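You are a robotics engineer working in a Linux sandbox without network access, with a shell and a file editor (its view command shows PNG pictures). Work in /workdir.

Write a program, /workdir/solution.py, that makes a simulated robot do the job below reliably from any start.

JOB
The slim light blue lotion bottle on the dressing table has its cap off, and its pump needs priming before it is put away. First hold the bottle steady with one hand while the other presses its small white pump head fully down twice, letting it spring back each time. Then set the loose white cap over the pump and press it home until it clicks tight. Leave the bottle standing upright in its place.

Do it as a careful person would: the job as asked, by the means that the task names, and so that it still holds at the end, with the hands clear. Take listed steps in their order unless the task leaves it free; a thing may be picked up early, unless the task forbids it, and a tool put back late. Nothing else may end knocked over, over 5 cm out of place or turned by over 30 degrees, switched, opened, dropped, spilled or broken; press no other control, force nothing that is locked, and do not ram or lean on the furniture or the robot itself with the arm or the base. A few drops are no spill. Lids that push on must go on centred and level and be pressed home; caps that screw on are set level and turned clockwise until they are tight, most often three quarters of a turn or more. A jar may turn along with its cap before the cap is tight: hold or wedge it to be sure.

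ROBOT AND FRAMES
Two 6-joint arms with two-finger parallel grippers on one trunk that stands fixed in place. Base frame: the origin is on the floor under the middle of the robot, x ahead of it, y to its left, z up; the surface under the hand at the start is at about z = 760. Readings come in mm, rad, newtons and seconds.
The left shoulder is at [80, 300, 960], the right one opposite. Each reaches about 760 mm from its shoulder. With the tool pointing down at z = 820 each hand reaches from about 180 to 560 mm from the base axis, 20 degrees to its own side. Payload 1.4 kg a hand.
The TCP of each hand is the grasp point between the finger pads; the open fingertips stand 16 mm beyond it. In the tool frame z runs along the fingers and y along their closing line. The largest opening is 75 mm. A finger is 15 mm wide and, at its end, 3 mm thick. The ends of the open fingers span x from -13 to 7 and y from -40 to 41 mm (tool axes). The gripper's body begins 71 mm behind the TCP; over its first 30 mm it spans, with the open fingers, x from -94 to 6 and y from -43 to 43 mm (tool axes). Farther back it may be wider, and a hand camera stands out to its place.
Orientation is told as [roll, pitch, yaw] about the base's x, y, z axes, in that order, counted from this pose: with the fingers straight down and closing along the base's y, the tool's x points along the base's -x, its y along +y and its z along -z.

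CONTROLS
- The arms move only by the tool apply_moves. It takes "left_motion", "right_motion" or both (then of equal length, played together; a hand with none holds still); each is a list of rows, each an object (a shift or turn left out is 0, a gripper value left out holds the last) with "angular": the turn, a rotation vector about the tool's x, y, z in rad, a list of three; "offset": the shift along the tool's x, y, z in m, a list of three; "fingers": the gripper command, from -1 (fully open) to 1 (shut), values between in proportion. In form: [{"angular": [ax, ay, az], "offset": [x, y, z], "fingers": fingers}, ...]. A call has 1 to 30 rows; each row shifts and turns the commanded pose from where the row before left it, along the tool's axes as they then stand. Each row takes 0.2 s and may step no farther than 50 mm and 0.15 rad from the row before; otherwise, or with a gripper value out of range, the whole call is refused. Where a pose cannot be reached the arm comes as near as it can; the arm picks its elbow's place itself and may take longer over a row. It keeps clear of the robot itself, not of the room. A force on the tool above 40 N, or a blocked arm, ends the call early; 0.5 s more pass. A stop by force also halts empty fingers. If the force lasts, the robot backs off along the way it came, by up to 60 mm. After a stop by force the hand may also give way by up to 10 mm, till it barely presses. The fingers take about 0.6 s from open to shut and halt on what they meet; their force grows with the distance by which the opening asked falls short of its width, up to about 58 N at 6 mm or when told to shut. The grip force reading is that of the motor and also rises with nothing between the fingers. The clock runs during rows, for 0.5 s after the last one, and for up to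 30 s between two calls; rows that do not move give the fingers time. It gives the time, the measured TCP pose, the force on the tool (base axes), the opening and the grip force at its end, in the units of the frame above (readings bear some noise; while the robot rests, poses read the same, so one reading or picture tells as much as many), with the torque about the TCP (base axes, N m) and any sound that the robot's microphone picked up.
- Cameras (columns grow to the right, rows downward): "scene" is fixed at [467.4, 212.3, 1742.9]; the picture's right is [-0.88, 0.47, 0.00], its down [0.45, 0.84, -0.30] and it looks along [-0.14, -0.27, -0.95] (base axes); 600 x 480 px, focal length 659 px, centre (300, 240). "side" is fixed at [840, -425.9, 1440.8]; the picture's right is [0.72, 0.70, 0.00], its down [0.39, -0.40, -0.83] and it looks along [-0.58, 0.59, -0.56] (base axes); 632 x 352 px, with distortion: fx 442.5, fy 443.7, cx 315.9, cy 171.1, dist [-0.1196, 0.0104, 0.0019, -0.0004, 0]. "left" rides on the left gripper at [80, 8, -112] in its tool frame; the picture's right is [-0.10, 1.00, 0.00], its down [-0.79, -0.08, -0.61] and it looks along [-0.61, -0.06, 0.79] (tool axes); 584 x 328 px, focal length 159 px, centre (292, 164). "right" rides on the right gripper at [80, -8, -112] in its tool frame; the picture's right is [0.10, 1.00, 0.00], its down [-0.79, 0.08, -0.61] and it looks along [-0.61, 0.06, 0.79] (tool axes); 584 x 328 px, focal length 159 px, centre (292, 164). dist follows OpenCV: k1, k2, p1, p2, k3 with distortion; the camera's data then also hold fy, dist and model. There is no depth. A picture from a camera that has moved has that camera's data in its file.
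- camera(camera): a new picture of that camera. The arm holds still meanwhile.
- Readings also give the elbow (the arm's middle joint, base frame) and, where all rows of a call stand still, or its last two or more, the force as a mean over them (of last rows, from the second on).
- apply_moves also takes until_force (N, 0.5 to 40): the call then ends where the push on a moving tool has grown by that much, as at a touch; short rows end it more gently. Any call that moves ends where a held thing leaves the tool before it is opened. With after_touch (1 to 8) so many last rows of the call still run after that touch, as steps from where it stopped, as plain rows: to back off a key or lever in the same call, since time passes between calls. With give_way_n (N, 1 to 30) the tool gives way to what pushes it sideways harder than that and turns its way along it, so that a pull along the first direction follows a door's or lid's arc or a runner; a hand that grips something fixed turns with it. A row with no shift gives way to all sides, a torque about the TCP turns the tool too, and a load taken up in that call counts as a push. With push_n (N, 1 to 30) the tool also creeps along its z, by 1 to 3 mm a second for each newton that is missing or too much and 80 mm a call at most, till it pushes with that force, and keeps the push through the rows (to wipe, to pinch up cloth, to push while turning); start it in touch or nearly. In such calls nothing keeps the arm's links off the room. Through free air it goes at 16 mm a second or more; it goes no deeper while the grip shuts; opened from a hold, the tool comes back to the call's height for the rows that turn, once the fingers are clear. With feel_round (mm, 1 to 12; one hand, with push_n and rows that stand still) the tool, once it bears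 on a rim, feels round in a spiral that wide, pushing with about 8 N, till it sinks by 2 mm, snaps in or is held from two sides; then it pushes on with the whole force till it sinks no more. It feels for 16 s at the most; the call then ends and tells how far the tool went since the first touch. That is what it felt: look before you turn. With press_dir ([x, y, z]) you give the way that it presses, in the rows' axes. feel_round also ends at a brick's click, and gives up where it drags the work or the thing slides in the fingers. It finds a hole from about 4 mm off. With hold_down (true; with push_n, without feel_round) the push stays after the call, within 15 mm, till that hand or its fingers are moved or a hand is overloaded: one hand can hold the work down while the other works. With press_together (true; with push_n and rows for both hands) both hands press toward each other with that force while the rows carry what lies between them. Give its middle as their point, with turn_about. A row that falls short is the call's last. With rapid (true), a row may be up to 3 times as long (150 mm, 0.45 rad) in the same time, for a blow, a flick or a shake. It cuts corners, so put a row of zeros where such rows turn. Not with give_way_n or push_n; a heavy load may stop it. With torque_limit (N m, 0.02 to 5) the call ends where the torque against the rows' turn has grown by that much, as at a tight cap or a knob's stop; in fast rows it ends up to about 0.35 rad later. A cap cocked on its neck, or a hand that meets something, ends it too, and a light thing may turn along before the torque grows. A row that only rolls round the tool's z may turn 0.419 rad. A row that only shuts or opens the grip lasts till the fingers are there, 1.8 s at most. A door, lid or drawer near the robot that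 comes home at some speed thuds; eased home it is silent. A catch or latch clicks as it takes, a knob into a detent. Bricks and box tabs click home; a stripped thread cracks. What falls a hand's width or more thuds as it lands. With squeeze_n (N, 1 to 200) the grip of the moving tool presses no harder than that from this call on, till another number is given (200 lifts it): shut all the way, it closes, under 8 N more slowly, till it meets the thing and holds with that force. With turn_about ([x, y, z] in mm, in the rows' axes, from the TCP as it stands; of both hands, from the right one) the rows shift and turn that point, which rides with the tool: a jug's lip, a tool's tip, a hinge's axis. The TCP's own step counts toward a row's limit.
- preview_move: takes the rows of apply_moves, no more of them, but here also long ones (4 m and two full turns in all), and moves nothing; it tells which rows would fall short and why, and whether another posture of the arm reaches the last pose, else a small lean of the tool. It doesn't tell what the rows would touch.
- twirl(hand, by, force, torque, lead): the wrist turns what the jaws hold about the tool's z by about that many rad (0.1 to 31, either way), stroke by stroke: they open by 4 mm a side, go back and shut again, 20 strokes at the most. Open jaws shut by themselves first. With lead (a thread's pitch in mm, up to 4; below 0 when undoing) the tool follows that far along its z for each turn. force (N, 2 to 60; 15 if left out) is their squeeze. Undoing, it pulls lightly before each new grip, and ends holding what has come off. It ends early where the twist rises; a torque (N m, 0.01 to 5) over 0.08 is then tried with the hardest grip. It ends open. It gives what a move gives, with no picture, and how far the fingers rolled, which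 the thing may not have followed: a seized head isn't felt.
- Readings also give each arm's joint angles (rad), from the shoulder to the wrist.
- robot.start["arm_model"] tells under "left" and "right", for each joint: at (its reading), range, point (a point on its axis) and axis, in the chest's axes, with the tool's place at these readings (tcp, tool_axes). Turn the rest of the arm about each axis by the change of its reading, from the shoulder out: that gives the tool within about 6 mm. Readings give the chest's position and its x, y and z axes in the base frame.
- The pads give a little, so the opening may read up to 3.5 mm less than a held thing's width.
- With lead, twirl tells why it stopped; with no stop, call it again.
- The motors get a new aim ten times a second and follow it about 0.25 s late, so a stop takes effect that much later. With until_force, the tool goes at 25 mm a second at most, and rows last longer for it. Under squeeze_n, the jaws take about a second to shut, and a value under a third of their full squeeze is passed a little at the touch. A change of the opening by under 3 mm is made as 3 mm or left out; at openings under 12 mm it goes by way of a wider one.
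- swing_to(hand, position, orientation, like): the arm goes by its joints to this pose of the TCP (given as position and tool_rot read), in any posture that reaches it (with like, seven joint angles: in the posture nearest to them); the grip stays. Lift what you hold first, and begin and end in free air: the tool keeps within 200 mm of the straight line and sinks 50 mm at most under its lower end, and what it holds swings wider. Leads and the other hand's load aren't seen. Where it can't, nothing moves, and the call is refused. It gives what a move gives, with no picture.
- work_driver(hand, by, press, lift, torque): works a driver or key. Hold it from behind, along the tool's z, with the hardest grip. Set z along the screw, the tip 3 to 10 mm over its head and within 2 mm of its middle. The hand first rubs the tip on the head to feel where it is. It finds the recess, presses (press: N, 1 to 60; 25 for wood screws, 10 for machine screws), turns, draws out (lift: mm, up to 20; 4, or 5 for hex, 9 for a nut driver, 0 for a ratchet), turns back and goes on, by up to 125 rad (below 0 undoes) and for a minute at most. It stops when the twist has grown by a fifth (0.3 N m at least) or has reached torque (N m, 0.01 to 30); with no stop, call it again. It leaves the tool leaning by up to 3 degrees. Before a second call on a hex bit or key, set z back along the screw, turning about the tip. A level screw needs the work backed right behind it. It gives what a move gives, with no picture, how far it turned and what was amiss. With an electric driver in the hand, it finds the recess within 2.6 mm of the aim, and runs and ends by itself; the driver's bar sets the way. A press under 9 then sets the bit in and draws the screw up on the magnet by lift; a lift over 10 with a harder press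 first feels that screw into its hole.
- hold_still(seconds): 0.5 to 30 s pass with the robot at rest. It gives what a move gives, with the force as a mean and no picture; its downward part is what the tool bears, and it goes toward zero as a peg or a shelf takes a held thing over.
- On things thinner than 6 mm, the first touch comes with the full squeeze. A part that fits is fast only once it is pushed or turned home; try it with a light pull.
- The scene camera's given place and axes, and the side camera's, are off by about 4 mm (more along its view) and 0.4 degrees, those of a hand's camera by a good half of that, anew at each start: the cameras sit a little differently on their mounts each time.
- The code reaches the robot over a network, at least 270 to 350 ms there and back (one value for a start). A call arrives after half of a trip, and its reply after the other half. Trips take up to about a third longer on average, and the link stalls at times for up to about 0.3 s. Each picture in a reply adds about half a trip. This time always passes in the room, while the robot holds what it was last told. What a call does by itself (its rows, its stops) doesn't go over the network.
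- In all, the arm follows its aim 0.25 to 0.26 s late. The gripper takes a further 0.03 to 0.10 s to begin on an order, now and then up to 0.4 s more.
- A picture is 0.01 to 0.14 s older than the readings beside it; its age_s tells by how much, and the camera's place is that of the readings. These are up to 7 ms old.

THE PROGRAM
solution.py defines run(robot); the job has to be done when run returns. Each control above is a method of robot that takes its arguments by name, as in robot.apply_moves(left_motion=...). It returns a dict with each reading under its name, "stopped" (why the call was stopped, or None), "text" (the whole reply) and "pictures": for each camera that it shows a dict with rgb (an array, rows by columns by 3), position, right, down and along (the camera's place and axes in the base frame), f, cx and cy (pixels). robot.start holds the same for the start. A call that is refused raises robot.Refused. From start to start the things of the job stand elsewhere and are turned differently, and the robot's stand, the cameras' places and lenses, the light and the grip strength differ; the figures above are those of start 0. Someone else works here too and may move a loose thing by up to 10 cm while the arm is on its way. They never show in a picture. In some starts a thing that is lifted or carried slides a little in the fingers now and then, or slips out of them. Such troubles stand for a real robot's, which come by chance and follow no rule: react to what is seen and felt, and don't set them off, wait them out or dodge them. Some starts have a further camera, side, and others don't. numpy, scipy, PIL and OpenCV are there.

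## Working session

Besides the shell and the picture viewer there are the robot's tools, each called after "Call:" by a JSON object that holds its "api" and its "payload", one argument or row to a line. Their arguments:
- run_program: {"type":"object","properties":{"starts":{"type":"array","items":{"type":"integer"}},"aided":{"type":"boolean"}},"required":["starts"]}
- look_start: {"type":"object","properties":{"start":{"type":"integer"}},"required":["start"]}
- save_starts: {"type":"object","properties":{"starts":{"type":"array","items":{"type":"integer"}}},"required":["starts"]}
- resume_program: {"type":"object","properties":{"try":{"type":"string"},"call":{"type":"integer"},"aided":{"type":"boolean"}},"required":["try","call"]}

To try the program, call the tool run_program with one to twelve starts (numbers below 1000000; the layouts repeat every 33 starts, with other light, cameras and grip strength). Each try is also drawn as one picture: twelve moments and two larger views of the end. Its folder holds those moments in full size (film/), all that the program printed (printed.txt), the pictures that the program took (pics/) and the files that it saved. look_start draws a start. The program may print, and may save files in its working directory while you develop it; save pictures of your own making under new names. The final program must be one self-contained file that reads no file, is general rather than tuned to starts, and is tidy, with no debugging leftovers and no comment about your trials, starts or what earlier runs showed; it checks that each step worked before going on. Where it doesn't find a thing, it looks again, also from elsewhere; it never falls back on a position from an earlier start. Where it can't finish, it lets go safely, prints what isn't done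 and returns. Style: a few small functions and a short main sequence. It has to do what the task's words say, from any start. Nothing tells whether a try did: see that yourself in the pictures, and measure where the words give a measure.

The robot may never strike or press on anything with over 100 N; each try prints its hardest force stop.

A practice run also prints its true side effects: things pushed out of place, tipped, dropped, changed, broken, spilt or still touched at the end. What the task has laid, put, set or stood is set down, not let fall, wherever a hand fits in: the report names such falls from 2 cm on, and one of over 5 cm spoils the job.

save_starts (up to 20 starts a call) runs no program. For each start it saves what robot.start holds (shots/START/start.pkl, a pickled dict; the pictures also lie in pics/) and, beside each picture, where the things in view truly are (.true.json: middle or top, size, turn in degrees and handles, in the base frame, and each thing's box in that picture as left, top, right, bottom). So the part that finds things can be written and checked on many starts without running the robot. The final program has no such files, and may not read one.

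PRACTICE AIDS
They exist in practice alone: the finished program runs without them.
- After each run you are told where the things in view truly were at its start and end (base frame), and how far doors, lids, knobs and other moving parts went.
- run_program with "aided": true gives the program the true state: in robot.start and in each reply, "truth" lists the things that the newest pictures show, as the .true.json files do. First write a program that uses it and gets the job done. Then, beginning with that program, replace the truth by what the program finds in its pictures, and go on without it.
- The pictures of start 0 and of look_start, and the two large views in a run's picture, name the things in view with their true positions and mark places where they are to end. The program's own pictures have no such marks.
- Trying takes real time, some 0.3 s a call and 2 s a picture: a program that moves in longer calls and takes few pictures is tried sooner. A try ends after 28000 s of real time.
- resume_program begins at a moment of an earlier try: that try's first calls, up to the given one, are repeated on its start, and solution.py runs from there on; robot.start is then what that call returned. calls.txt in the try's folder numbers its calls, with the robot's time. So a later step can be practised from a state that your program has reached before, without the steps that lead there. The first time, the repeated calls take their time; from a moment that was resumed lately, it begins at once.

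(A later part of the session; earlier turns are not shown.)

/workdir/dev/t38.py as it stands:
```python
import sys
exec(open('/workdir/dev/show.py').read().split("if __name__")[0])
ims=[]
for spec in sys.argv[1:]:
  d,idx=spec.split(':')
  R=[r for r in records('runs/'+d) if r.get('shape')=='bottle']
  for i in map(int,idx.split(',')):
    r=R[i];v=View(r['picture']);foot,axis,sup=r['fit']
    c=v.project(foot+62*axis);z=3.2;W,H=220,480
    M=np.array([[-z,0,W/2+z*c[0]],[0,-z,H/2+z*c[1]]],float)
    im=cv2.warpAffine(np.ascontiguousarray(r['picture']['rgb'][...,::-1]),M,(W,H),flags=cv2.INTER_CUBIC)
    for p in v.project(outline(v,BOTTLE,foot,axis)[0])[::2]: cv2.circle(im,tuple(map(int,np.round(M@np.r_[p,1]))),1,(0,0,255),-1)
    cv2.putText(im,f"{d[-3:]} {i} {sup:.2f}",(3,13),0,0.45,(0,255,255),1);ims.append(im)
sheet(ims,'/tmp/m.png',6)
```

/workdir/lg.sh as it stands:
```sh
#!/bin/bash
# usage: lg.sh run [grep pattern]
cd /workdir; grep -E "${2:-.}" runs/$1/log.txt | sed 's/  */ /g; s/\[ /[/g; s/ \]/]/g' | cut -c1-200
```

Call:
{"api": "run_program", "payload": {
  "starts": [107,116,117,119,121,123],
  "aided": true
}}

```text
start 107: the program ran to its end; ended at 717 s after 569 calls; force stops 0; side effects: pile face lotion was pushed out of place; picture: runs/035_start107/film.png
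truly, at the start (base frame, mm): face lotion bottle middle [538.0, -13.0, 818.0], turned -154.0 degrees; face lotion bottle pump middle [538.0, -13.0, 886.0], slid to -0.0 (shut 0.0, open 4.0); honey cream jar lid middle [625.0, 315.0, 797.0], turned -75.0 degrees; honey cream jar middle [625.0, 315.0, 780.0], turned -75.0 degrees; aloe cream jar lid middle [660.0, 230.0, 803.0], turned -15.0 degrees; aloe cream jar middle [660.0, 230.0, 782.0], turned -15.0 degrees; sleep cream jar lid middle [660.0, 395.0, 797.0], turned -132.0 degrees; shea butter jar lid middle [678.0, 289.0, 795.0], turned -16.0 degrees; sleep cream jar middle [660.0, 395.0, 781.0], turned -132.0 degrees; shea butter jar middle [678.0, 289.0, 779.0], turned -16.0 degrees; expired clay mask jar lid middle [640.0, 140.0, 798.0], turned -90.0 degrees; day cream jar lid middle [635.0, 475.0, 798.0], turned -40.0 degrees; expired clay mask jar middle [640.0, 140.0, 781.0], turned -90.0 degrees; day cream jar middle [635.0, 475.0, 781.0], turned -40.0 degrees; face lotion bottle cap middle [440.0, 0.0, 775.0], turned -90.0 degrees; give-away box middle [700.0, -370.0, 805.0], turned -92.0 degrees
truly, at the end (base frame, mm): face lotion bottle middle [581.0, 31.0, 818.0], turned -165.0 degrees; face lotion bottle pump middle [581.0, 31.0, 886.0], slid to -0.0 (shut 0.0, open 4.0); honey cream jar lid middle [625.0, 315.0, 797.0], turned -75.0 degrees; honey cream jar middle [625.0, 315.0, 780.0], turned -75.0 degrees; day cream jar lid middle [635.0, 475.0, 798.0], turned -40.0 degrees; sleep cream jar lid middle [660.0, 395.0, 797.0], turned -132.0 degrees; day cream jar middle [635.0, 475.0, 781.0], turned -40.0 degrees; sleep cream jar middle [660.0, 395.0, 781.0], turned -132.0 degrees; aloe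 cream jar lid middle [660.0, 230.0, 803.0], turned -15.0 degrees; shea butter jar lid middle [678.0, 289.0, 795.0], turned -16.0 degrees; aloe cream jar middle [660.0, 230.0, 782.0], turned -15.0 degrees; shea butter jar middle [678.0, 289.0, 779.0], turned -16.0 degrees; give-away box middle [700.0, -370.0, 805.0], turned -92.0 degrees; eye patches carton middle [718.0, 354.0, 819.0], turned -53.0 degrees; after sun tube middle [688.0, 498.0, 831.0], turned 74.0 degrees; essence bottle cap middle [365.0, 701.0, 809.0], turned -90.0 degrees
truly, parts that move: face lotion bottle pump slides from 0 (shut) to 4 (open) mm: -0 at the start, -0 to 4 on the way, -0 at the end
Trouble: the cap does not go over the collar
The pump is primed and the cap is on tight.

start 116: the program ran to its end; ended at 296 s after 182 calls; force stops 0; side effects: none; picture: runs/035_start116/film.png
truly, at the start (base frame, mm): face lotion bottle middle [510.0, -64.0, 818.0], turned 179.0 degrees; face lotion bottle pump middle [510.0, -64.0, 886.0], slid to -0.0 (shut 0.0, open 4.0); face lotion bottle cap middle [540.0, 50.0, 775.0], turned -90.0 degrees; honey cream jar lid middle [725.0, 365.0, 797.0], turned -75.0 degrees; honey cream jar middle [725.0, 365.0, 780.0], turned -75.0 degrees; expired clay mask jar lid middle [740.0, 190.0, 798.0], turned -90.0 degrees; aloe cream jar lid middle [760.0, 280.0, 803.0], turned -15.0 degrees; expired clay mask jar middle [740.0, 190.0, 781.0], turned -90.0 degrees; aloe cream jar middle [760.0, 280.0, 782.0], turned -15.0 degrees; shea butter jar lid middle [778.0, 339.0, 795.0], turned -16.0 degrees; retinol cream jar lid middle [457.0, 679.0, 794.0], turned 0.0 degrees; shea butter jar middle [778.0, 339.0, 779.0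], turned -16.0 degrees; lip balm stick cap middle [740.0, 110.0, 816.0], turned -90.0 degrees; sleep cream jar lid middle [760.0, 445.0, 797.0], turned -132.0 degrees; lip balm stick middle [740.0, 110.0, 792.0], turned -90.0 degrees; sleep cream jar middle [760.0, 445.0, 781.0], turned -132.0 degrees
truly, at the end (base frame, mm): face lotion bottle middle [509.0, -64.0, 818.0], turned 179.0 degrees; face lotion bottle pump middle [509.0, -64.0, 886.0], slid to -0.0 (shut 0.0, open 4.0); face lotion bottle cap middle [509.0, -64.0, 882.0], turned -101.0 degrees; retinol cream jar lid middle [457.0, 679.0, 794.0], turned 0.0 degrees; honey cream jar lid middle [725.0, 365.0, 797.0], turned -75.0 degrees; honey cream jar middle [725.0, 365.0, 780.0], turned -75.0 degrees; aloe cream jar lid middle [760.0, 280.0, 803.0], turned -15.0 degrees; rose lotion bottle cap middle [369.0, 746.0, 807.0], turned -90.0 degrees; expired clay mask jar lid middle [740.0, 190.0, 798.0], turned -90.0 degrees; renewing serum bottle dropper middle [422.0, 748.0, 786.0], turned -90.0 degrees; sleep cream jar lid middle [760.0, 445.0, 797.0], turned -132.0 degrees; aloe cream jar middle [760.0, 280.0, 782.0], turned -15.0 degrees; day cream jar lid middle [735.0, 525.0, 798.0], turned -40.0 degrees; shea butter jar lid middle [778.0, 339.0, 795.0], turned -16.0 degrees; expired clay mask jar middle [740.0, 190.0, 781.0], turned -90.0 degrees; essence bottle cap middle [465.0, 751.0, 809.0], turned -90.0 degrees
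truly, parts that move: face lotion bottle pump slides from 0 (shut) to 4 (open) mm: -0 at the start, -0 to 4 on the way, -0 at the end
The pump is primed and the cap is on tight.

start 117: the program ran to its end; ended at 415 s after 277 calls; force stops 0; side effects: none; picture: runs/035_start117/film.png
truly, at the start (base frame, mm): face lotion bottle middle [432.0, -92.0, 818.0], turned -63.0 degrees; face lotion bottle pump middle [432.0, -92.0, 886.0], slid to -0.0 (shut 0.0, open 4.0); face lotion bottle cap middle [490.0, 50.0, 775.0], turned -90.0 degrees; honey cream jar lid middle [675.0, 365.0, 797.0], turned -75.0 degrees; honey cream jar middle [675.0, 365.0, 780.0], turned -75.0 degrees; aloe cream jar lid middle [710.0, 280.0, 803.0], turned -15.0 degrees; expired clay mask jar lid middle [690.0, 190.0, 798.0], turned -90.0 degrees; expired clay mask jar middle [690.0, 190.0, 781.0], turned -90.0 degrees; aloe cream jar middle [710.0, 280.0, 782.0], turned -15.0 degrees; shea butter jar lid middle [728.0, 339.0, 795.0], turned -16.0 degrees; shea butter jar middle [728.0, 339.0, 779.0], turned -16.0 degrees; lip balm stick cap middle [690.0, 110.0, 816.0], turned -90.0 degrees; sleep cream jar lid middle [710.0, 445.0, 797.0], turned -132.0 degrees; lip balm stick middle [690.0, 110.0, 792.0], turned -90.0 degrees; give-away box middle [750.0, -320.0, 805.0], turned -92.0 degrees; enzyme mask jar lid middle [752.0, 244.0, 783.0], turned 5.0 degrees
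truly, at the end (base frame, mm): face lotion bottle middle [423.0, -99.0, 818.0], turned -63.0 degrees; face lotion bottle pump middle [423.0, -99.0, 886.0], slid to -0.0 (shut 0.0, open 4.0); face lotion bottle cap middle [423.0, -99.0, 882.0], turned -123.0 degrees; honey cream jar lid middle [675.0, 365.0, 797.0], turned -75.0 degrees; honey cream jar middle [675.0, 365.0, 780.0], turned -75.0 degrees; aloe cream jar lid middle [710.0, 280.0, 803.0], turned -15.0 degrees; sleep cream jar lid middle [710.0, 445.0, 797.0], turned -132.0 degrees; aloe cream jar middle [710.0, 280.0, 782.0], turned -15.0 degrees; expired clay mask jar lid middle [690.0, 190.0, 798.0], turned -90.0 degrees; day cream jar lid middle [685.0, 525.0, 798.0], turned -40.0 degrees; shea butter jar lid middle [728.0, 339.0, 795.0], turned -16.0 degrees; sleep cream jar middle [710.0, 445.0, 781.0], turned -132.0 degrees; expired clay mask jar middle [690.0, 190.0, 781.0], turned -90.0 degrees; shea butter jar middle [728.0, 339.0, 779.0], turned -16.0 degrees; day cream jar middle [685.0, 525.0, 781.0], turned -40.0 degrees; give-away box middle [750.0, -320.0, 805.0], turned -92.0 degrees
truly, parts that move: face lotion bottle pump slides from 0 (shut) to 4 (open) mm: -0 at the start, -0 to 4 on the way, -0 at the end
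Trouble: the cap did not click
The pump is primed and the cap is on tight.

start 119: the program ran to its end; ended at 281 s after 183 calls; force stops 0; side effects: none; picture: runs/035_start119/film.png
truly, at the start (base frame, mm): face lotion bottle middle [420.0, 49.0, 818.0], turned -24.0 degrees; face lotion bottle pump middle [420.0, 49.0, 886.0], slid to -0.0 (shut 0.0, open 4.0); face lotion bottle cap middle [490.0, 50.0, 775.0], turned -90.0 degrees; honey cream jar lid middle [675.0, 365.0, 797.0], turned -75.0 degrees; honey cream jar middle [675.0, 365.0, 780.0], turned -75.0 degrees; aloe cream jar lid middle [710.0, 280.0, 803.0], turned -15.0 degrees; expired clay mask jar lid middle [690.0, 190.0, 798.0], turned -90.0 degrees; aloe cream jar middle [710.0, 280.0, 782.0], turned -15.0 degrees; expired clay mask jar middle [690.0, 190.0, 781.0], turned -90.0 degrees; shea butter jar lid middle [728.0, 339.0, 795.0], turned -16.0 degrees; shea butter jar middle [728.0, 339.0, 779.0], turned -16.0 degrees; sleep cream jar lid middle [710.0, 445.0, 797.0], turned -132.0 degrees; lip balm stick cap middle [690.0, 110.0, 816.0], turned -90.0 degrees; sleep cream jar middle [710.0, 445.0, 781.0], turned -132.0 degrees; lip balm stick middle [690.0, 110.0, 792.0], turned -90.0 degrees; give-away box middle [750.0, -320.0, 805.0], turned -92.0 degrees
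truly, at the end (base frame, mm): face lotion bottle middle [413.0, 43.0, 818.0], turned -26.0 degrees; face lotion bottle pump middle [413.0, 43.0, 886.0], slid to -0.0 (shut 0.0, open 4.0); face lotion bottle cap middle [413.0, 43.0, 882.0], turned -138.0 degrees; honey cream jar lid middle [675.0, 365.0, 797.0], turned -75.0 degrees; honey cream jar middle [675.0, 365.0, 780.0], turned -75.0 degrees; retinol cream jar lid middle [407.0, 679.0, 794.0], turned 0.0 degrees; aloe cream jar lid middle [710.0, 280.0, 803.0], turned -15.0 degrees; sleep cream jar lid middle [710.0, 445.0, 797.0], turned -132.0 degrees; aloe cream jar middle [710.0, 280.0, 782.0], turned -15.0 degrees; expired clay mask jar lid middle [690.0, 190.0, 798.0], turned -90.0 degrees; day cream jar lid middle [685.0, 525.0, 798.0], turned -40.0 degrees; shea butter jar lid middle [728.0, 339.0, 795.0], turned -16.0 degrees; sleep cream jar middle [710.0, 445.0, 781.0], turned -132.0 degrees; slotted basket middle [315.0, 686.0, 755.0], turned -90.0 degrees; expired clay mask jar middle [690.0, 190.0, 781.0], turned -90.0 degrees; day cream jar middle [685.0, 525.0, 781.0], turned -40.0 degrees
truly, parts that move: face lotion bottle pump slides from 0 (shut) to 4 (open) mm: -0 at the start, -0 to 4 on the way, -0 at the end
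The pump is primed and the cap is on tight.

start 121: the program ran to its end; ended at 289 s after 190 calls; force stops 0; side effects: none; picture: runs/035_start121/film.png
truly, at the start (base frame, mm): face lotion bottle middle [425.0, -53.0, 818.0], turned -68.0 degrees; face lotion bottle pump middle [425.0, -53.0, 886.0], slid to -0.0 (shut 0.0, open 4.0); honey cream jar lid middle [675.0, 315.0, 797.0], turned -75.0 degrees; honey cream jar middle [675.0, 315.0, 780.0], turned -75.0 degrees; aloe cream jar lid middle [710.0, 230.0, 803.0], turned -15.0 degrees; face lotion bottle cap middle [490.0, 0.0, 775.0], turned -90.0 degrees; sleep cream jar lid middle [710.0, 395.0, 797.0], turned -132.0 degrees; aloe cream jar middle [710.0, 230.0, 782.0], turned -15.0 degrees; retinol cream jar lid middle [407.0, 629.0, 794.0], turned 0.0 degrees; shea butter jar lid middle [728.0, 289.0, 795.0], turned -16.0 degrees; sleep cream jar middle [710.0, 395.0, 781.0], turned -132.0 degrees; expired clay mask jar lid middle [690.0, 140.0, 798.0], turned -90.0 degrees; day cream jar lid middle [685.0, 475.0, 798.0], turned -40.0 degrees; shea butter jar middle [728.0, 289.0, 779.0], turned -16.0 degrees; expired clay mask jar middle [690.0, 140.0, 781.0], turned -90.0 degrees; day cream jar middle [685.0, 475.0, 781.0], turned -40.0 degrees
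truly, at the end (base frame, mm): face lotion bottle middle [419.0, -62.0, 818.0], turned -69.0 degrees; face lotion bottle pump middle [419.0, -62.0, 886.0], slid to -0.0 (shut 0.0, open 4.0); face lotion bottle cap middle [419.0, -62.0, 882.0], turned -81.0 degrees; honey cream jar lid middle [675.0, 315.0, 797.0], turned -75.0 degrees; honey cream jar middle [675.0, 315.0, 780.0], turned -75.0 degrees; slotted basket middle [315.0, 636.0, 755.0], turned -90.0 degrees; day cream jar lid middle [685.0, 475.0, 798.0], turned -40.0 degrees; sleep cream jar lid middle [710.0, 395.0, 797.0], turned -132.0 degrees; day cream jar middle [685.0, 475.0, 781.0], turned -40.0 degrees; renewing serum bottle dropper middle [372.0, 698.0, 786.0], turned -90.0 degrees; aloe cream jar lid middle [710.0, 230.0, 803.0], turned -15.0 degrees; essence bottle cap middle [415.0, 701.0, 809.0], turned -90.0 degrees; lip shine stick middle [246.0, 657.0, 750.0], turned 92.0 degrees; aloe cream jar middle [710.0, 230.0, 782.0], turned -15.0 degrees; black serum bottle dropper middle [468.0, 699.0, 781.0], turned -89.0 degrees; lip shine stick cap middle [219.0, 656.0, 745.0], turned 92.0 degrees
truly, parts that move: face lotion bottle pump slides from 0 (shut) to 4 (open) mm: -0 at the start, -0 to 4 on the way, -0 at the end
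The pump is primed and the cap is on tight.

start 123: the program ran to its end; ended at 294 s after 183 calls; force stops 0; side effects: none; picture: runs/035_start123/film.png
truly, at the start (base frame, mm): face lotion bottle middle [503.0, -9.0, 818.0], turned -28.0 degrees; face lotion bottle pump middle [503.0, -9.0, 886.0], slid to -0.0 (shut 0.0, open 4.0); face lotion bottle cap middle [540.0, 50.0, 775.0], turned -90.0 degrees; honey cream jar lid middle [725.0, 365.0, 797.0], turned -75.0 degrees; honey cream jar middle [725.0, 365.0, 780.0], turned -75.0 degrees; expired clay mask jar lid middle [740.0, 190.0, 798.0], turned -90.0 degrees; aloe cream jar lid middle [760.0, 280.0, 803.0], turned -15.0 degrees; expired clay mask jar middle [740.0, 190.0, 781.0], turned -90.0 degrees; aloe cream jar middle [760.0, 280.0, 782.0], turned -15.0 degrees; shea butter jar lid middle [778.0, 339.0, 795.0], turned -16.0 degrees; retinol cream jar lid middle [457.0, 679.0, 794.0], turned 0.0 degrees; shea butter jar middle [778.0, 339.0, 779.0], turned -16.0 degrees; lip balm stick cap middle [740.0, 110.0, 816.0], turned -90.0 degrees; sleep cream jar lid middle [760.0, 445.0, 797.0], turned -132.0 degrees; lip balm stick middle [740.0, 110.0, 792.0], turned -90.0 degrees; sleep cream jar middle [760.0, 445.0, 781.0], turned -132.0 degrees
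truly, at the end (base frame, mm): face lotion bottle middle [502.0, -12.0, 818.0], turned -27.0 degrees; face lotion bottle pump middle [502.0, -12.0, 886.0], slid to -0.0 (shut 0.0, open 4.0); face lotion bottle cap middle [502.0, -12.0, 882.0], turned -33.0 degrees; retinol cream jar lid middle [457.0, 679.0, 794.0], turned 0.0 degrees; honey cream jar lid middle [725.0, 365.0, 797.0], turned -75.0 degrees; honey cream jar middle [725.0, 365.0, 780.0], turned -75.0 degrees; aloe cream jar lid middle [760.0, 280.0, 803.0], turned -15.0 degrees; renewing serum bottle dropper middle [422.0, 748.0, 786.0], turned -90.0 degrees; sleep cream jar lid middle [760.0, 445.0, 797.0], turned -132.0 degrees; expired clay mask jar lid middle [740.0, 190.0, 798.0], turned -90.0 degrees; day cream jar lid middle [735.0, 525.0, 798.0], turned -40.0 degrees; aloe cream jar middle [760.0, 280.0, 782.0], turned -15.0 degrees; essence bottle cap middle [465.0, 751.0, 809.0], turned -90.0 degrees; expired clay mask jar middle [740.0, 190.0, 781.0], turned -90.0 degrees; day cream jar middle [735.0, 525.0, 781.0], turned -40.0 degrees
truly, parts that move: face lotion bottle pump slides from 0 (shut) to 4 (open) mm: -0 at the start, -0 to 4 on the way, -0 at the end
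The pump is primed and the cap is on tight.
```

```bash
cd /workdir && python3 dev/sum.py 035
```

```text
107: || hold left [-70 50 32] aim(0,0)1 13N/3.1 21N-30N/4.0 S128.5; 13N/3.0 19N-27N-28N/4.0 S128.75; || pick right [40 42] 28 || cap [30 42 -60] dr2,-4,-10 MOVED[8,6,0] al18 sk3 h0,-2,-4,-2,-2 1.1 108.8 (-8,114) e13 T -0,-1,109.5 Bt 0.0,0.0; MOVED[7,4,0] MOVED[7,5,0] dr-11,1,-10 al14 sk3 h-1,-2,-2,-2,-2 -0.3 112.8 (6,109) e1 T 0,0,109.5 Bt 0.0,0.0; dr5,2,-4 MOVED[8,4,0] al12 sk3 h-1,-1,-1,-1,-1 -1.3 123.3 (7,118) e14 T 8,-1,116.5 Bt 0.0,0.0; dr2,1,-5 MOVED[10,5,0] al11 sk9 h-1,-1,-1,-1,-1 -0.2 111.6 (3,110) e14 T -1,-0,109.5 Bt 0.0,0.0; !!the cap does not go over the collar!! || cap [30 48 -60] dr4,-2,-4 MOVED[9,6,0] al11 sk5 h0,0,0,0,0 0.4 112.0 (-0,112) e1 T 0,0,109.5 Bt 0.0,0.0; dr4,-1,-2 al12 sk3 h0,0,0,0,0 0.2 108.0 (-1,108) e1 T -1,-0,109.5 Bt 0.0,0.0; || hold right [70 -50 40] bare0.03 aim?4 MOVED[-1,8,0] snap 13N MOVED[-6,7,0] || END 2 True d62 END 2 True B [581, 31, 818] tilt 0 | P [581, 31, 886] now -0.0
116: || hold left [-65 55 26] aim(2,-2)2 10N/2.3 20N-30N/4.0 S128.75; 12N/2.6 21N-29N/4.0 S128.75; || pick left [-30 42] 51 || cap [-40 43 50] dr4,-3,-2 al7 sk2 h1,4,-0,2,1 0.0 109.5 (1,109) e3 T 0,-0,107.5 Bt 0.8,-0.1; || hold left [-65 55 26] bare0.03 aim(2,-2)3 snap 13N || END 2 True d1 z882] tilt 0
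117: || hold left [-70 50 26] aim(-2,0)3 12N/3.3 20N-30N/4.0 S128.5; 13N/3.5 20N-29N/4.0 S128.5; || pick left [-30 38] 95 || cap [-50 36 40] dr-2,-2,1 al9 sk0 h6,1,-0,0,0 0.8 119.8 (5,115) e5 T 5,1,116.5 Bt 0.0,0.0; dr-0,-3,2 al6 sk3 h1,5,-0,0,0 0.1 108.6 (1,108) e2 T 1,1,108.5 Bt 0.0,0.0; || hold left [-70 50 26] bare0.02 aim(-1,-0)3 12N 21N 32N 32N MOVED[-9,-7,0] !!the cap did not click!! || hold right [55 -65 28] bare0.03 aim(8,-6)9 aim(2,2)1 14N snap 24N || END 2 True d11 z882] tilt 0
119: || hold left [-55 65 26] aim(-0,0)2 14N/3.3 22N-29N/4.0 S128.5; 13N/3.0 21N-31N/4.0 S129.0; || pick right [90 42] 9 || cap [40 41 -50] dr-3,0,5 MOVED[-8,-6,0] al9 sk3 h3,1,2,2,-0 0.1 106.3 (2,105) e1 T -1,1,109.5 Bt 0.0,0.0; || hold right [65 -55 26] bare0.02 aim(4,-7)5 aim(2,2)2 snap 14N || END 2 True d9 z882] tilt 0
121: || hold left [-65 55 26] aim(-3,2)5 aim(-2,2)2 13N/3.4 21N-31N/4.0 S129.0; 14N/3.5 20N-31N/4.0 S129.5; || pick left [-50 38] 25 || cap [-40 36 50] dr4,-1,-1 al8 sk3 h0,2,-1,1,1 1.0 108.1 (0,108) e1 T 1,1,108.5 Bt 0.4,0.4; MOVED[-4,-7,0] || hold left [-65 55 26] bare0.02 aim(-3,1)4 aim(-2,2)2 13N snap 21N || END 2 True d11 z882] tilt 0
123: || hold left [-60 60 26] aim(1,1)2 9N/2.6 22N-30N/4.0 S128.25; 10N/3.0 18N-30N/4.0 S128.5; || pick left [-90 50] 27 || cap [-30 52 60] dr-2,2,4 al8 sk0 h3,2,-0,1,0 0.1 108.3 (1,108) e1 T 0,0,108.5 Bt 0.0,0.0; || hold left [-60 60 26] bare0.04 aim(0,0)2 11N snap 22N || END 2 True d3 z882] tilt 0
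```

```bash
cd /workdir && ./lg.sh 035_start107 'ALIGN|CROSS|GRIP|DRIFT|SEAT' | awk '/^GRIP/{g=$0} /^CROSS/{c=$0} /^ALIGN/{print c,$0; c="-"} /^DRIFT/{exit}' | sed 's/ALIGN V//; s/Bt .* Ct/Ct/; s/ Fz.*//; s/GRIP //; s/CROSS/X/' | head -18; python3 - <<'E'
import re,os
i=-1;o=[];f=False;s=[]
for l in open('runs/035_start107/log.txt'):
    if l.startswith('PLAN cap'): f=True
    if l.startswith('find bottle'):
        i+=1
        if f and len(o)<12: o.append(i)
    if l.startswith('SEAT'): s.append(i)
os.system(f"python3 dev/t38.py 035_start107:{o[3]},{o[11]},{s[0]},{s[0]-1},{s[3]},{s[4]-1}")
E
```

```text
X [-3.6 -2.3 8.3] 1.03  [-1.2 -1.1 153.6] 3 T 2,-1,145.5 Ct 1
X [5.9 4. 2.6] 0.92  [4.5 0.7 140.] 3 T 3,1,132.5 Ct 3
X [0.2 0. -3.5] 1.42  [-2.8 0.5 135.6] 5 T -2,0,132.5 Ct 6
X [-0.2 0. 6.] 1.1  [1.7 0.6 149.8] 7 T 1,0,143.5 Ct 2
X [4.8 3.3 -0.3] 0.79  [-1.6 0.8 134.9] 0 T -5,1,130.5 Ct 27
X [1.6 1.1 4.7] 1.14  [-1.2 3. 148.5] 3 T -7,3,140.5 Ct 27
X [-1.3 -0.8 2.6] 1.21  [-6.4 -0.5 141.4] 3 T -9,-0,137.5 Ct 23
X [-0. 0. 2.2] 0.9  [-3.2 -0.5 127.4] 0 T -5,-1,119.5 Ct 20
X [2.4 1.7 3.4] 0.85  [-1. -0.3 125.] 0 T -5,-1,116.5 Ct 19
X [-0.6 -0.4 2.4] 0.7  [-4.5 -0.4 121.8] 0 T -8,-1,114.5 Ct 20
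X [2.2 1.5 -0.5] 0.56  [-1.8 0.1 113.7] 0 T -5,-1,112.5 Ct 20
X [-1.1 -0.7 4.9] 0.59  [-3.6 0.3 123.7] 0 T -7,0,112.5 Ct 19
X [0.8 0.5 -2.9] 0.68  [-2.1 -0.3 114.7] 0 T -5,-1,112.5 Ct 20
X [0.8 0.6 0.9] 0.51  [-3.5 -0.2 116.2] 0 T -6,-0,113.5 Ct 19
X [-0.1 0. 3.8] 0.79  [-2.3 -0.3 119.9] 0 T -5,1,114.5 Ct 19
X [-0.1 -0.1 -2.3] 0.54  [-2.4 -0.2 112.3] 0 T -5,-1,113.5 Ct 19
X [-0.4 -0.2 2.5] 0.75  [-1.7 0.3 119.7] 0 T -6,-0,116.5 Ct 19
X [-0.7 -0.5 0.8] 0.66  [-2.9 0.1 116.1] 0 T -6,-0,114.5 Ct 19
```

View /tmp/m.png

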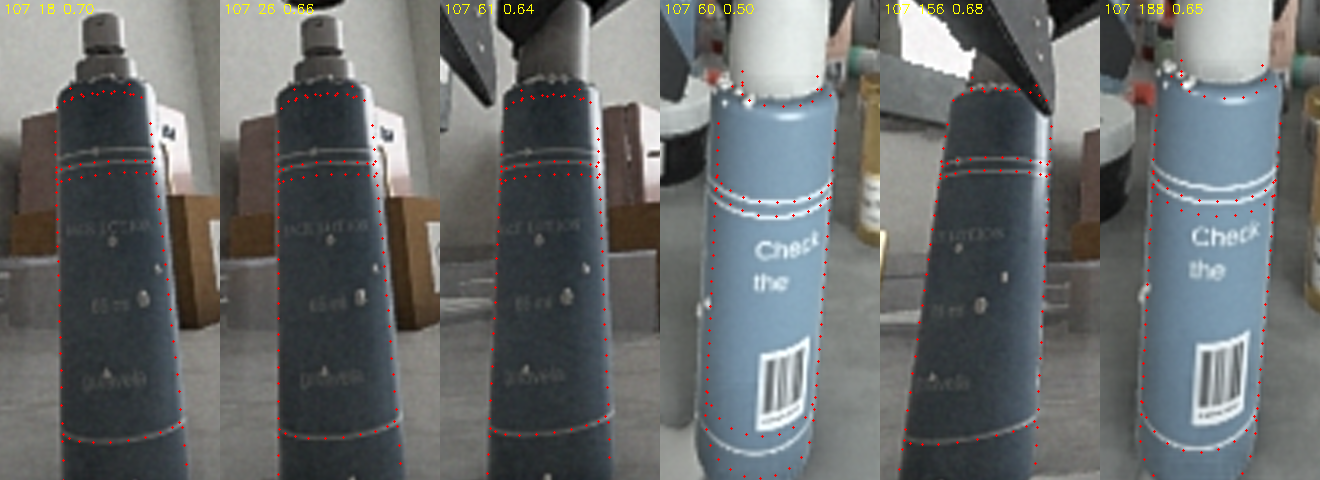

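```bash
cd /workdir; wc -l src/*.py solution.py; cat src/a_head.py; cat src/b_vision.py
```

```text
    44 src/a_head.py
   264 src/b_vision.py
   131 src/c_arm.py
   134 src/d_plan.py
   461 src/e_job.py
    39 src/x_hook.py
    63 src/x_watch.py
  1055 solution.py
  2191 total
"""Prime the pump of the lotion bottle twice, then put its cap on.

Lengths are in mm, forces in N, angles in rad unless named otherwise.
"""
from collections import namedtuple

import cv2
import numpy as np
from scipy import ndimage
from scipy.linalg import block_diag
from scipy.spatial.transform import Rotation

UP = np.array([0.0, 0.0, 1.0])
TABLE_Z = 760.0


class Trouble(Exception):
    """A step did not work."""


def unit(v):
    return v / np.linalg.norm(v, axis=-1, keepdims=True)


def turn(rotvec):
    return cv2.Rodrigues(np.asarray(rotvec, float))[0]


def rotvec(matrix):
    return Rotation.from_matrix(matrix).as_rotvec()


def heading(azimuth):
    return np.array([np.cos(azimuth), np.sin(azimuth), 0.0])


def grid(*axes):
    return np.stack(np.meshgrid(*axes, indexing="ij"), -1).reshape(-1, len(axes))


def span(half, step):
    return np.arange(-(half // step), half // step + 1) * step


# ---------------------------------------------------------------- seeing

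# A round thing is told by its lines (kind, radius, height, second height or edge rounding,
# 1 if it borders the blue body) and by the solids that hide them (radius, from, to).
Shape = namedtuple("Shape", "middle lines solids")
BOTTLE = Shape(70, [
    ("side", 16.6, 5, 100, 1), ("foot", 16.6, 0, 3.5, 1), ("top", 16.6, 107, 4, 1),
    ("front", 10.6, 107.2, 0, 1), ("side", 10.6, 109, 115, 0),
    ("ring", 16.6, 83.8, 0, 0), ("ring", 16.6, 80, 0, 0), ("ring", 16.6, 15.4, 0, 0),
], [(15.8, 2, 105.5), (10, 105, 116.5), (6.8, 116, 132)])
CAP = Shape(15, [
    ("side", 12.5, 2, 28, 0), ("foot", 12.5, 0, 0, 0), ("top", 12.5, 30, 1, 0), ("brim", 12.3, 29.8, 0, 0),
], [(11.5, 1, 29)])
HEAD_RADIUS, HEAD_TOP, STROKE = 7.5, 133, 4
COLLAR_TOP, CAP_LOOSE, CAP_HEIGHT, MOUTH_RADIUS = 116, 108, 30, 11.4
Fit = namedtuple("Fit", "foot axis support")


class View:
    """A picture as brightness and blueness, with the pose of its camera."""

    def __init__(self, picture, shift=0):
        self.picture = dict(picture, position=np.add(picture["position"], shift))  #D
        self.eye = np.add(picture["position"], shift)
        self.axes = np.array([picture["right"], picture["down"], picture["along"]], float)
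        self.f = picture["f"]
        self.centre = np.array([picture["cx"], picture["cy"]]) - 0.5
        log = np.log(picture["rgb"].astype(np.float32) + 15)
        self.light = log.mean(2)
        self.linear = np.exp(2 * self.light)
        over_red, over_green = (tint - np.median(tint) for tint in (log[..., 2] - log[..., i] for i in (0, 1)))
        self.blue = np.minimum(over_red, 3 * over_green + 0.05)

    def project(self, points):
        local = (points - self.eye) @ self.axes.T
        return local[..., :2] / np.maximum(local[..., 2:], 1) * self.f + self.centre

    def shows(self, pixels):
        return ((pixels > 3) & (pixels < np.array(self.light.shape[::-1]) - 4)).all(-1)


def upright(thing):
    """The turn that takes the vertical to a thing's axis."""
    return turn(np.cross(UP, thing.axis))


def sample(image, pixels):
    return ndimage.map_coordinates(image, [pixels[..., 1], pixels[..., 0]], order=1, mode="nearest")


def line_points(line, eye):
    """Points and outward normals of one line, in a frame whose x-z plane holds the eye."""
    kind, radius, z, extra, _ = line
    if kind == "side":
        c = min(radius / eye[0], 0.5)
        where = grid([-1, 1], np.linspace(z, extra, int((extra - z) / 2) + 1))
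        normals = np.c_[np.full(len(where), c), where[:, 0] * np.sqrt(1 - c * c), np.zeros(len(where))]
        return radius * normals + where[:, 1:] * UP, normals
    outward = -1 if kind == "foot" else 1
    behind = kind in ("top", "foot") and outward * (eye[2] - z) > 0
    angles = np.linspace(-1.3, 1.3, 4 * round(radius / 3.5)) + np.pi * behind
    radial = np.c_[np.cos(angles), np.sin(angles), 0 * angles]
    core = (radius - extra) * radial + (z - outward * extra) * UP
    normals = unit(np.cross(core - eye, np.cross(UP, radial)))
    normals *= np.sign(normals[:, 2:] * outward)
    return core + extra * normals, normals


def outline(view, shape, foot, axis):
    """The visible points of a shape's lines, their normals and the line that each belongs to."""
    height = (view.eye - foot) @ axis
    toward = view.eye - foot - height * axis
    eye = np.array([np.linalg.norm(toward), 0, height])
    frame = np.array([unit(toward), np.cross(axis, unit(toward)), axis])
    parts = [line_points(line, eye) for line in shape.lines]
    points, normals = (np.vstack(column) for column in zip(*parts))
    owner = np.repeat(np.arange(len(parts)), [len(part[0]) for part in parts])
    rays = points + np.linspace(1, 45, 23)[:, None, None] * unit(eye - points)
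    seen = np.ones(len(points), bool)
    for radius, low, high in shape.solids:
        inside = (np.hypot(rays[..., 0], rays[..., 1]) < radius) & (rays[..., 2] > low) & (rays[..., 2] < high)
        seen &= ~inside.any(0)
    return foot + points[seen] @ frame, normals[seen] @ frame, owner[seen]


def blue_contrast(view, points, normals, owner, shifts):
    """For each shift, how much bluer it is within the bottle's outline than around it."""
    colour = np.array([line[4] for line in BOTTLE.lines])[owner]
    blue = cv2.GaussianBlur(np.clip(view.blue, 0, 0.22), (0, 0), 0.7)
    score = np.zeros(len(shifts))
    for pick, weight in (((owner == 0) & (np.arange(len(owner)) % 4 == 0), 0.6), ((owner > 0) & (colour != 0), 0.4)):
        step = 3.5 * normals[pick]
        inner, outer = (view.project(shifts[:, None] + points[pick] + s * step) for s in (-1, 1))
        valid = view.shows(inner) & view.shows(outer)
        gain = (sample(blue, inner) - sample(blue, outer)) * valid
        score += weight * gain.sum(1) / np.maximum(valid.sum(1), 0.5 * pick.sum() + 1)
    return score / 0.22


def edge_contrast(view, points, normals, owner, shifts):
    """For each shift, how well edges run along the outline, with nothing but plain shades beside it."""
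    light = cv2.GaussianBlur(view.light, (0, 0), 0.8)
    dx, dy = (cv2.Sobel(light, cv2.CV_32F, *order, scale=1 / 8) for order in ((1, 0), (0, 1)))
    damp = np.hypot(dx, dy) + 0.012
    across = unit(normals @ view.axes[:2].T)
    pixels = view.project(shifts[:, None] + points)
    dx, dy = sample(dx / damp, pixels), sample(dy / damp, pixels)
    along = np.abs(dx * across[:, 1] - dy * across[:, 0])
    return ((np.abs(dx * across[:, 0] + dy * across[:, 1]) - along) * view.shows(pixels)).mean(1)


def find_edges(view, pixels, across, is_ring, reach):
    """How far from each pixel the nearest strong edge (or thin bright ring) lies, and how clear it is."""
    steps = np.arange(-reach - 1, reach + 1.01, 0.25)
    probes = (pixels[:, None, None] + steps[:, None, None] * across[:, None, None]
              + np.array([[-1], [0], [1]]) * (across[:, ::-1] * [1, -1])[:, None, None])
    light, blue = sample(view.linear, probes).mean(2), sample(view.blue, probes).mean(2)
    light = (light / light.mean(1, keepdims=True) - 1) / 2

    def slope(profile, order):
        return ndimage.gaussian_filter1d(profile, 2.4, order=order, mode="nearest") * 4 ** order

    strength = np.where(is_ring[:, None], np.maximum(-slope(light, 2), 0),
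                        np.hypot(slope(light, 1), 1.5 * slope(blue, 1)))
    before, here, after, steps = strength[:, :-2], strength[:, 1:-1], strength[:, 2:], steps[1:-1]
    peaks = (here >= before) & (here > after) & (np.abs(steps) <= reach)
    best = np.arange(len(pixels)), (peaks * np.sqrt(here) * np.exp(-0.5 * (steps / reach) ** 2)).argmax(1)
    bend = np.minimum(before[best] - 2 * here[best] + after[best], -1e-9)
    offset = steps[best[1]] + np.clip(0.125 * (before[best] - after[best]) / bend, -0.25, 0.25)
    return offset, peaks[best] * here[best] / (here[best] + 0.02)


def refine(view, shape, foot, axis, lean_doubt, fixed):
    """Fit a round thing to the edges near its outline; it neither shifts nor leans along fixed."""
    prior_axis, leans = axis, unit(np.cross(axis, [[1, 0, 0], [0, 1, 0]]))
    pitch = leans @ np.cross(fixed, axis)
    stiffness = block_diag(np.eye(3) / 30 ** 2 + 100 * np.outer(fixed, fixed),
                           np.eye(2) / lean_doubt ** 2 + 1e6 * np.outer(pitch, pitch))
    rings = np.array([line[0] == "ring" for line in shape.lines])
    for reach in (3, 2, 1.5, 1.5, 1.2):
        points, normals, owner = outline(view, shape, foot, axis)
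        pixels, across = view.project(points), unit(normals @ view.axes[:2].T)
        offset, weight = find_edges(view, pixels, across, rings[owner], reach)
        shown, middle = view.shows(pixels), foot + shape.middle * axis
        motions = [*np.eye(3), *(np.cross(lean, points - middle) for lean in leans)]
        slopes = np.stack([((view.project(points + 1e-3 * m) - pixels) * across).sum(1) * 1e3 for m in motions], 1)
        prior, change = np.r_[0, 0, 0, leans @ np.cross(axis, prior_axis)], np.zeros(5)
        for _ in range(8):
            trust = shown * weight / (1 + ((offset - slopes @ change) / max(0.3, reach / 4)) ** 2) / 0.6 ** 2
            change = np.linalg.solve(slopes.T @ (trust[:, None] * slopes) + stiffness,
                                     slopes.T @ (trust * offset) + stiffness @ prior)
        axis = turn(change[3:] @ leans) @ axis
        foot = middle + change[:3] - shape.middle * axis
    agree = shown & (np.abs(offset - slopes @ change) < 0.5) & (weight > 0.3)
    return Fit(foot, axis, agree.sum() / max(shown.sum(), len(shown) / 2))


def prominence(view, shape, fit):
    """How far the edges on a fit's outline outweigh those beside it."""
    points, normals, _ = outline(view, shape, fit.foot, fit.axis)
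    probes = view.project(points) + 0.7 * span(5, 1)[:, None, None] * unit(normals @ view.axes[:2].T)
    light = np.exp(sample(view.light, probes))
    steps = np.abs(light[2:] - light[:-2])
    return np.mean(steps[4] / (steps.max(0) + 3))


def find(view, shape, guess, doubt, lean_doubt, ranging=True):
    """Find a thing within doubt mm of a guess in a hand's picture; None if it is not there.

    Without ranging the guess's distance is kept, which is safer for a thing that is partly hidden.
    """
    ray = unit(guess.foot + shape.middle * guess.axis - view.eye)
    side = unit(np.cross(ray, guess.axis))
    frame = np.array([side, np.cross(side, ray), ray * ranging])
    if shape is BOTTLE:
        contrast, steps, jolts = blue_contrast, (2.5, 4, 10), grid([0], span(4, 2), span(12, 6))
    else:
        contrast, steps, jolts = edge_contrast, (1.2, 1.2, 8), grid(span(1.2, 1.2), span(3.5, 1.75), span(12, 6))
    shifts = grid(*(span(doubt, step) for step in steps)) @ frame
    found = []
    for roll in span(2 * lean_doubt, 0.06):
        axis = turn(roll * ray) @ guess.axis
        foot = guess.foot + shape.middle * (guess.axis - axis)
        scores = contrast(view, *outline(view, shape, foot, axis), shifts)
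        found.append((scores.max(), foot + shifts[scores.argmax()], axis))
    score, foot, axis = max(found, key=lambda item: item[0])
    starts = np.unique(foot + jolts @ frame, axis=0)
    fits = [refine(view, shape, start, axis, lean_doubt, ray - frame[2]) for start in starts]
    merits = [0 if shape is BOTTLE else 4 * prominence(view, shape, fit) - abs((fit.foot - guess.foot) @ ray) / 60
              for fit in fits]
    fit = fits[np.argmax(np.add(merits, [fit.support for fit in fits]))]
    KEEP(picture=view.picture, shape='bottle' if shape is BOTTLE else 'cap', guess=tuple(guess), doubt=doubt, lean_doubt=lean_doubt, fit=tuple(fit), truth=view.truth, score=score)  #D
    DBG("find", "bottle" if shape is BOTTLE else "cap", round(score, 2), round(fit.support, 2), "moved", fit.foot - guess.foot, "->", fit.foot, np.degrees(fit.axis[:2]))  #D
    return fit if score > 0.25 and fit.support > 0.4 else None


def scan(view, shape, contrast, step):
    """The best places for an upright thing on the table, as (score, foot), best first."""
    shifts = grid(span(40, step), span(40, step), [0])
    tiles = grid(np.arange(320, 720, 80), span(320, 80), [TABLE_Z])
    scores = [contrast(view, *outline(view, shape, tile, UP), shifts) for tile in tiles]
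    return sorted(((score.max(), tile + shifts[score.argmax()]) for score, tile in zip(scores, tiles)),
                  key=lambda item: -item[0])


def wall_edges(view, bottle, heights, radius=HEAD_RADIUS, aside=0):
    """How steeply the brightness changes at these heights, up a round wall on the bottle's axis."""
    toward = unit(np.cross(np.cross(bottle.axis, view.eye - bottle.foot), bottle.axis))
    arc = np.array([turn((aside + angle) * bottle.axis) @ toward for angle in span(4.6, 1.1) / radius]) * radius
    light = sample(view.light, view.project(bottle.foot + arc + heights[:, None, None] * bottle.axis)).mean(1)
    return np.gradient(ndimage.gaussian_filter1d(light, 2, mode="nearest"), heights)


def find_fingertip(view, guess, doubt):
    """Find the other hand's dark fingertip near a guess; None if it doesn't show."""
    plane = np.array([unit(np.cross(guess.axis, view.eye - guess.foot)), guess.axis])
    places = grid(span(doubt, 0.5), span(doubt, 0.5))

    def shade(offsets):
        return sample(view.light, view.project(guess.foot + (places + np.array(offsets)[:, None]) @ plane)).mean(0)

    beside = np.array([(3, 0), (4.5, 1.5), (6, 3)])
    around = np.min([shade(beside), shade(beside * [-1, 1]), shade([(0, -2), (-1.5, -1.5), (1.5, -1.5)])], axis=0)
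    scores = around - shade([(0, 2.5), (0, 4), (-1, 5), (1, 5)]) - 0.02 * np.linalg.norm(places, axis=1)
    tip = Fit(guess.foot + places[scores.argmax()] @ plane, guess.axis, scores.max())
    KEEP(watch=view.picture, tip=tuple(tip), guess=tuple(guess), doubt=doubt)  #D
    DBG("TIP", places[scores.argmax()], round(scores.max(), 2))  #D
    return tip if tip.support > 0.3 else None


def find_mouth(view, guess, doubt):
    """Find the cap's dark mouth, seen from below, near a guess; None if it doesn't show."""
    ray = unit(guess.foot - view.eye)
    side = unit(np.cross(guess.axis, ray))
    frame = np.array([side, guess.axis, np.cross(guess.axis, side)])
    slopes = np.linspace(-1.9, 1.9, 21)
    normals = np.c_[np.sin(slopes), np.cos(slopes), 0 * slopes]
    rim = MOUTH_RADIUS * unit(np.c_[np.sin(slopes), 0 * slopes, (ray @ guess.axis) * np.cos(slopes)])
    places = guess.foot + grid(span(doubt, 0.25), span(doubt, 0.5)) @ frame[:2]
    found = []
    for roll in span(0.033 * doubt, 0.03):
        axes = frame @ turn(roll * frame[2])
        outer, inner = (sample(view.light, view.project(places[:, None] + (rim + step * normals) @ axes))
                        for step in (1.2, -1.2))
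        scores = (outer - inner).mean(1)
        found.append(Fit(places[scores.argmax()], axes[1], scores.max()))
    mouth = max(found, key=lambda fit: fit.support)
    KEEP(watch=view.picture, mouth=tuple(mouth), guess=tuple(guess), doubt=doubt)  #D
    return mouth if mouth.support > 0.3 else None


def mount_error(view, pose):
    """How far a hand's camera truly sits from its given place (tool axes), told by the open fingertips."""
    tips = pose.p + np.array([[5.4, -39.5, 14.7], [5.4, 39.5, 14.7]]) @ pose.R.T
    around, offsets = grid(span(10, 0.25), span(10, 0.25)), []
    for pixel in view.project(tips):
        shade = np.exp(sample(view.light, pixel + around))
        finger = around[shade < np.percentile(shade, [4, 70]).mean()]
        end = np.percentile(finger[:, 1], 1)
        offsets += [finger[finger[:, 1] < end + 3, 0].mean(), end]
    slopes = np.stack([(view.project(tips - axis) - view.project(tips)).ravel() for axis in pose.R.T], 1)
    return np.clip(np.linalg.lstsq(slopes, offsets, rcond=None)[0], -7, 7)
```

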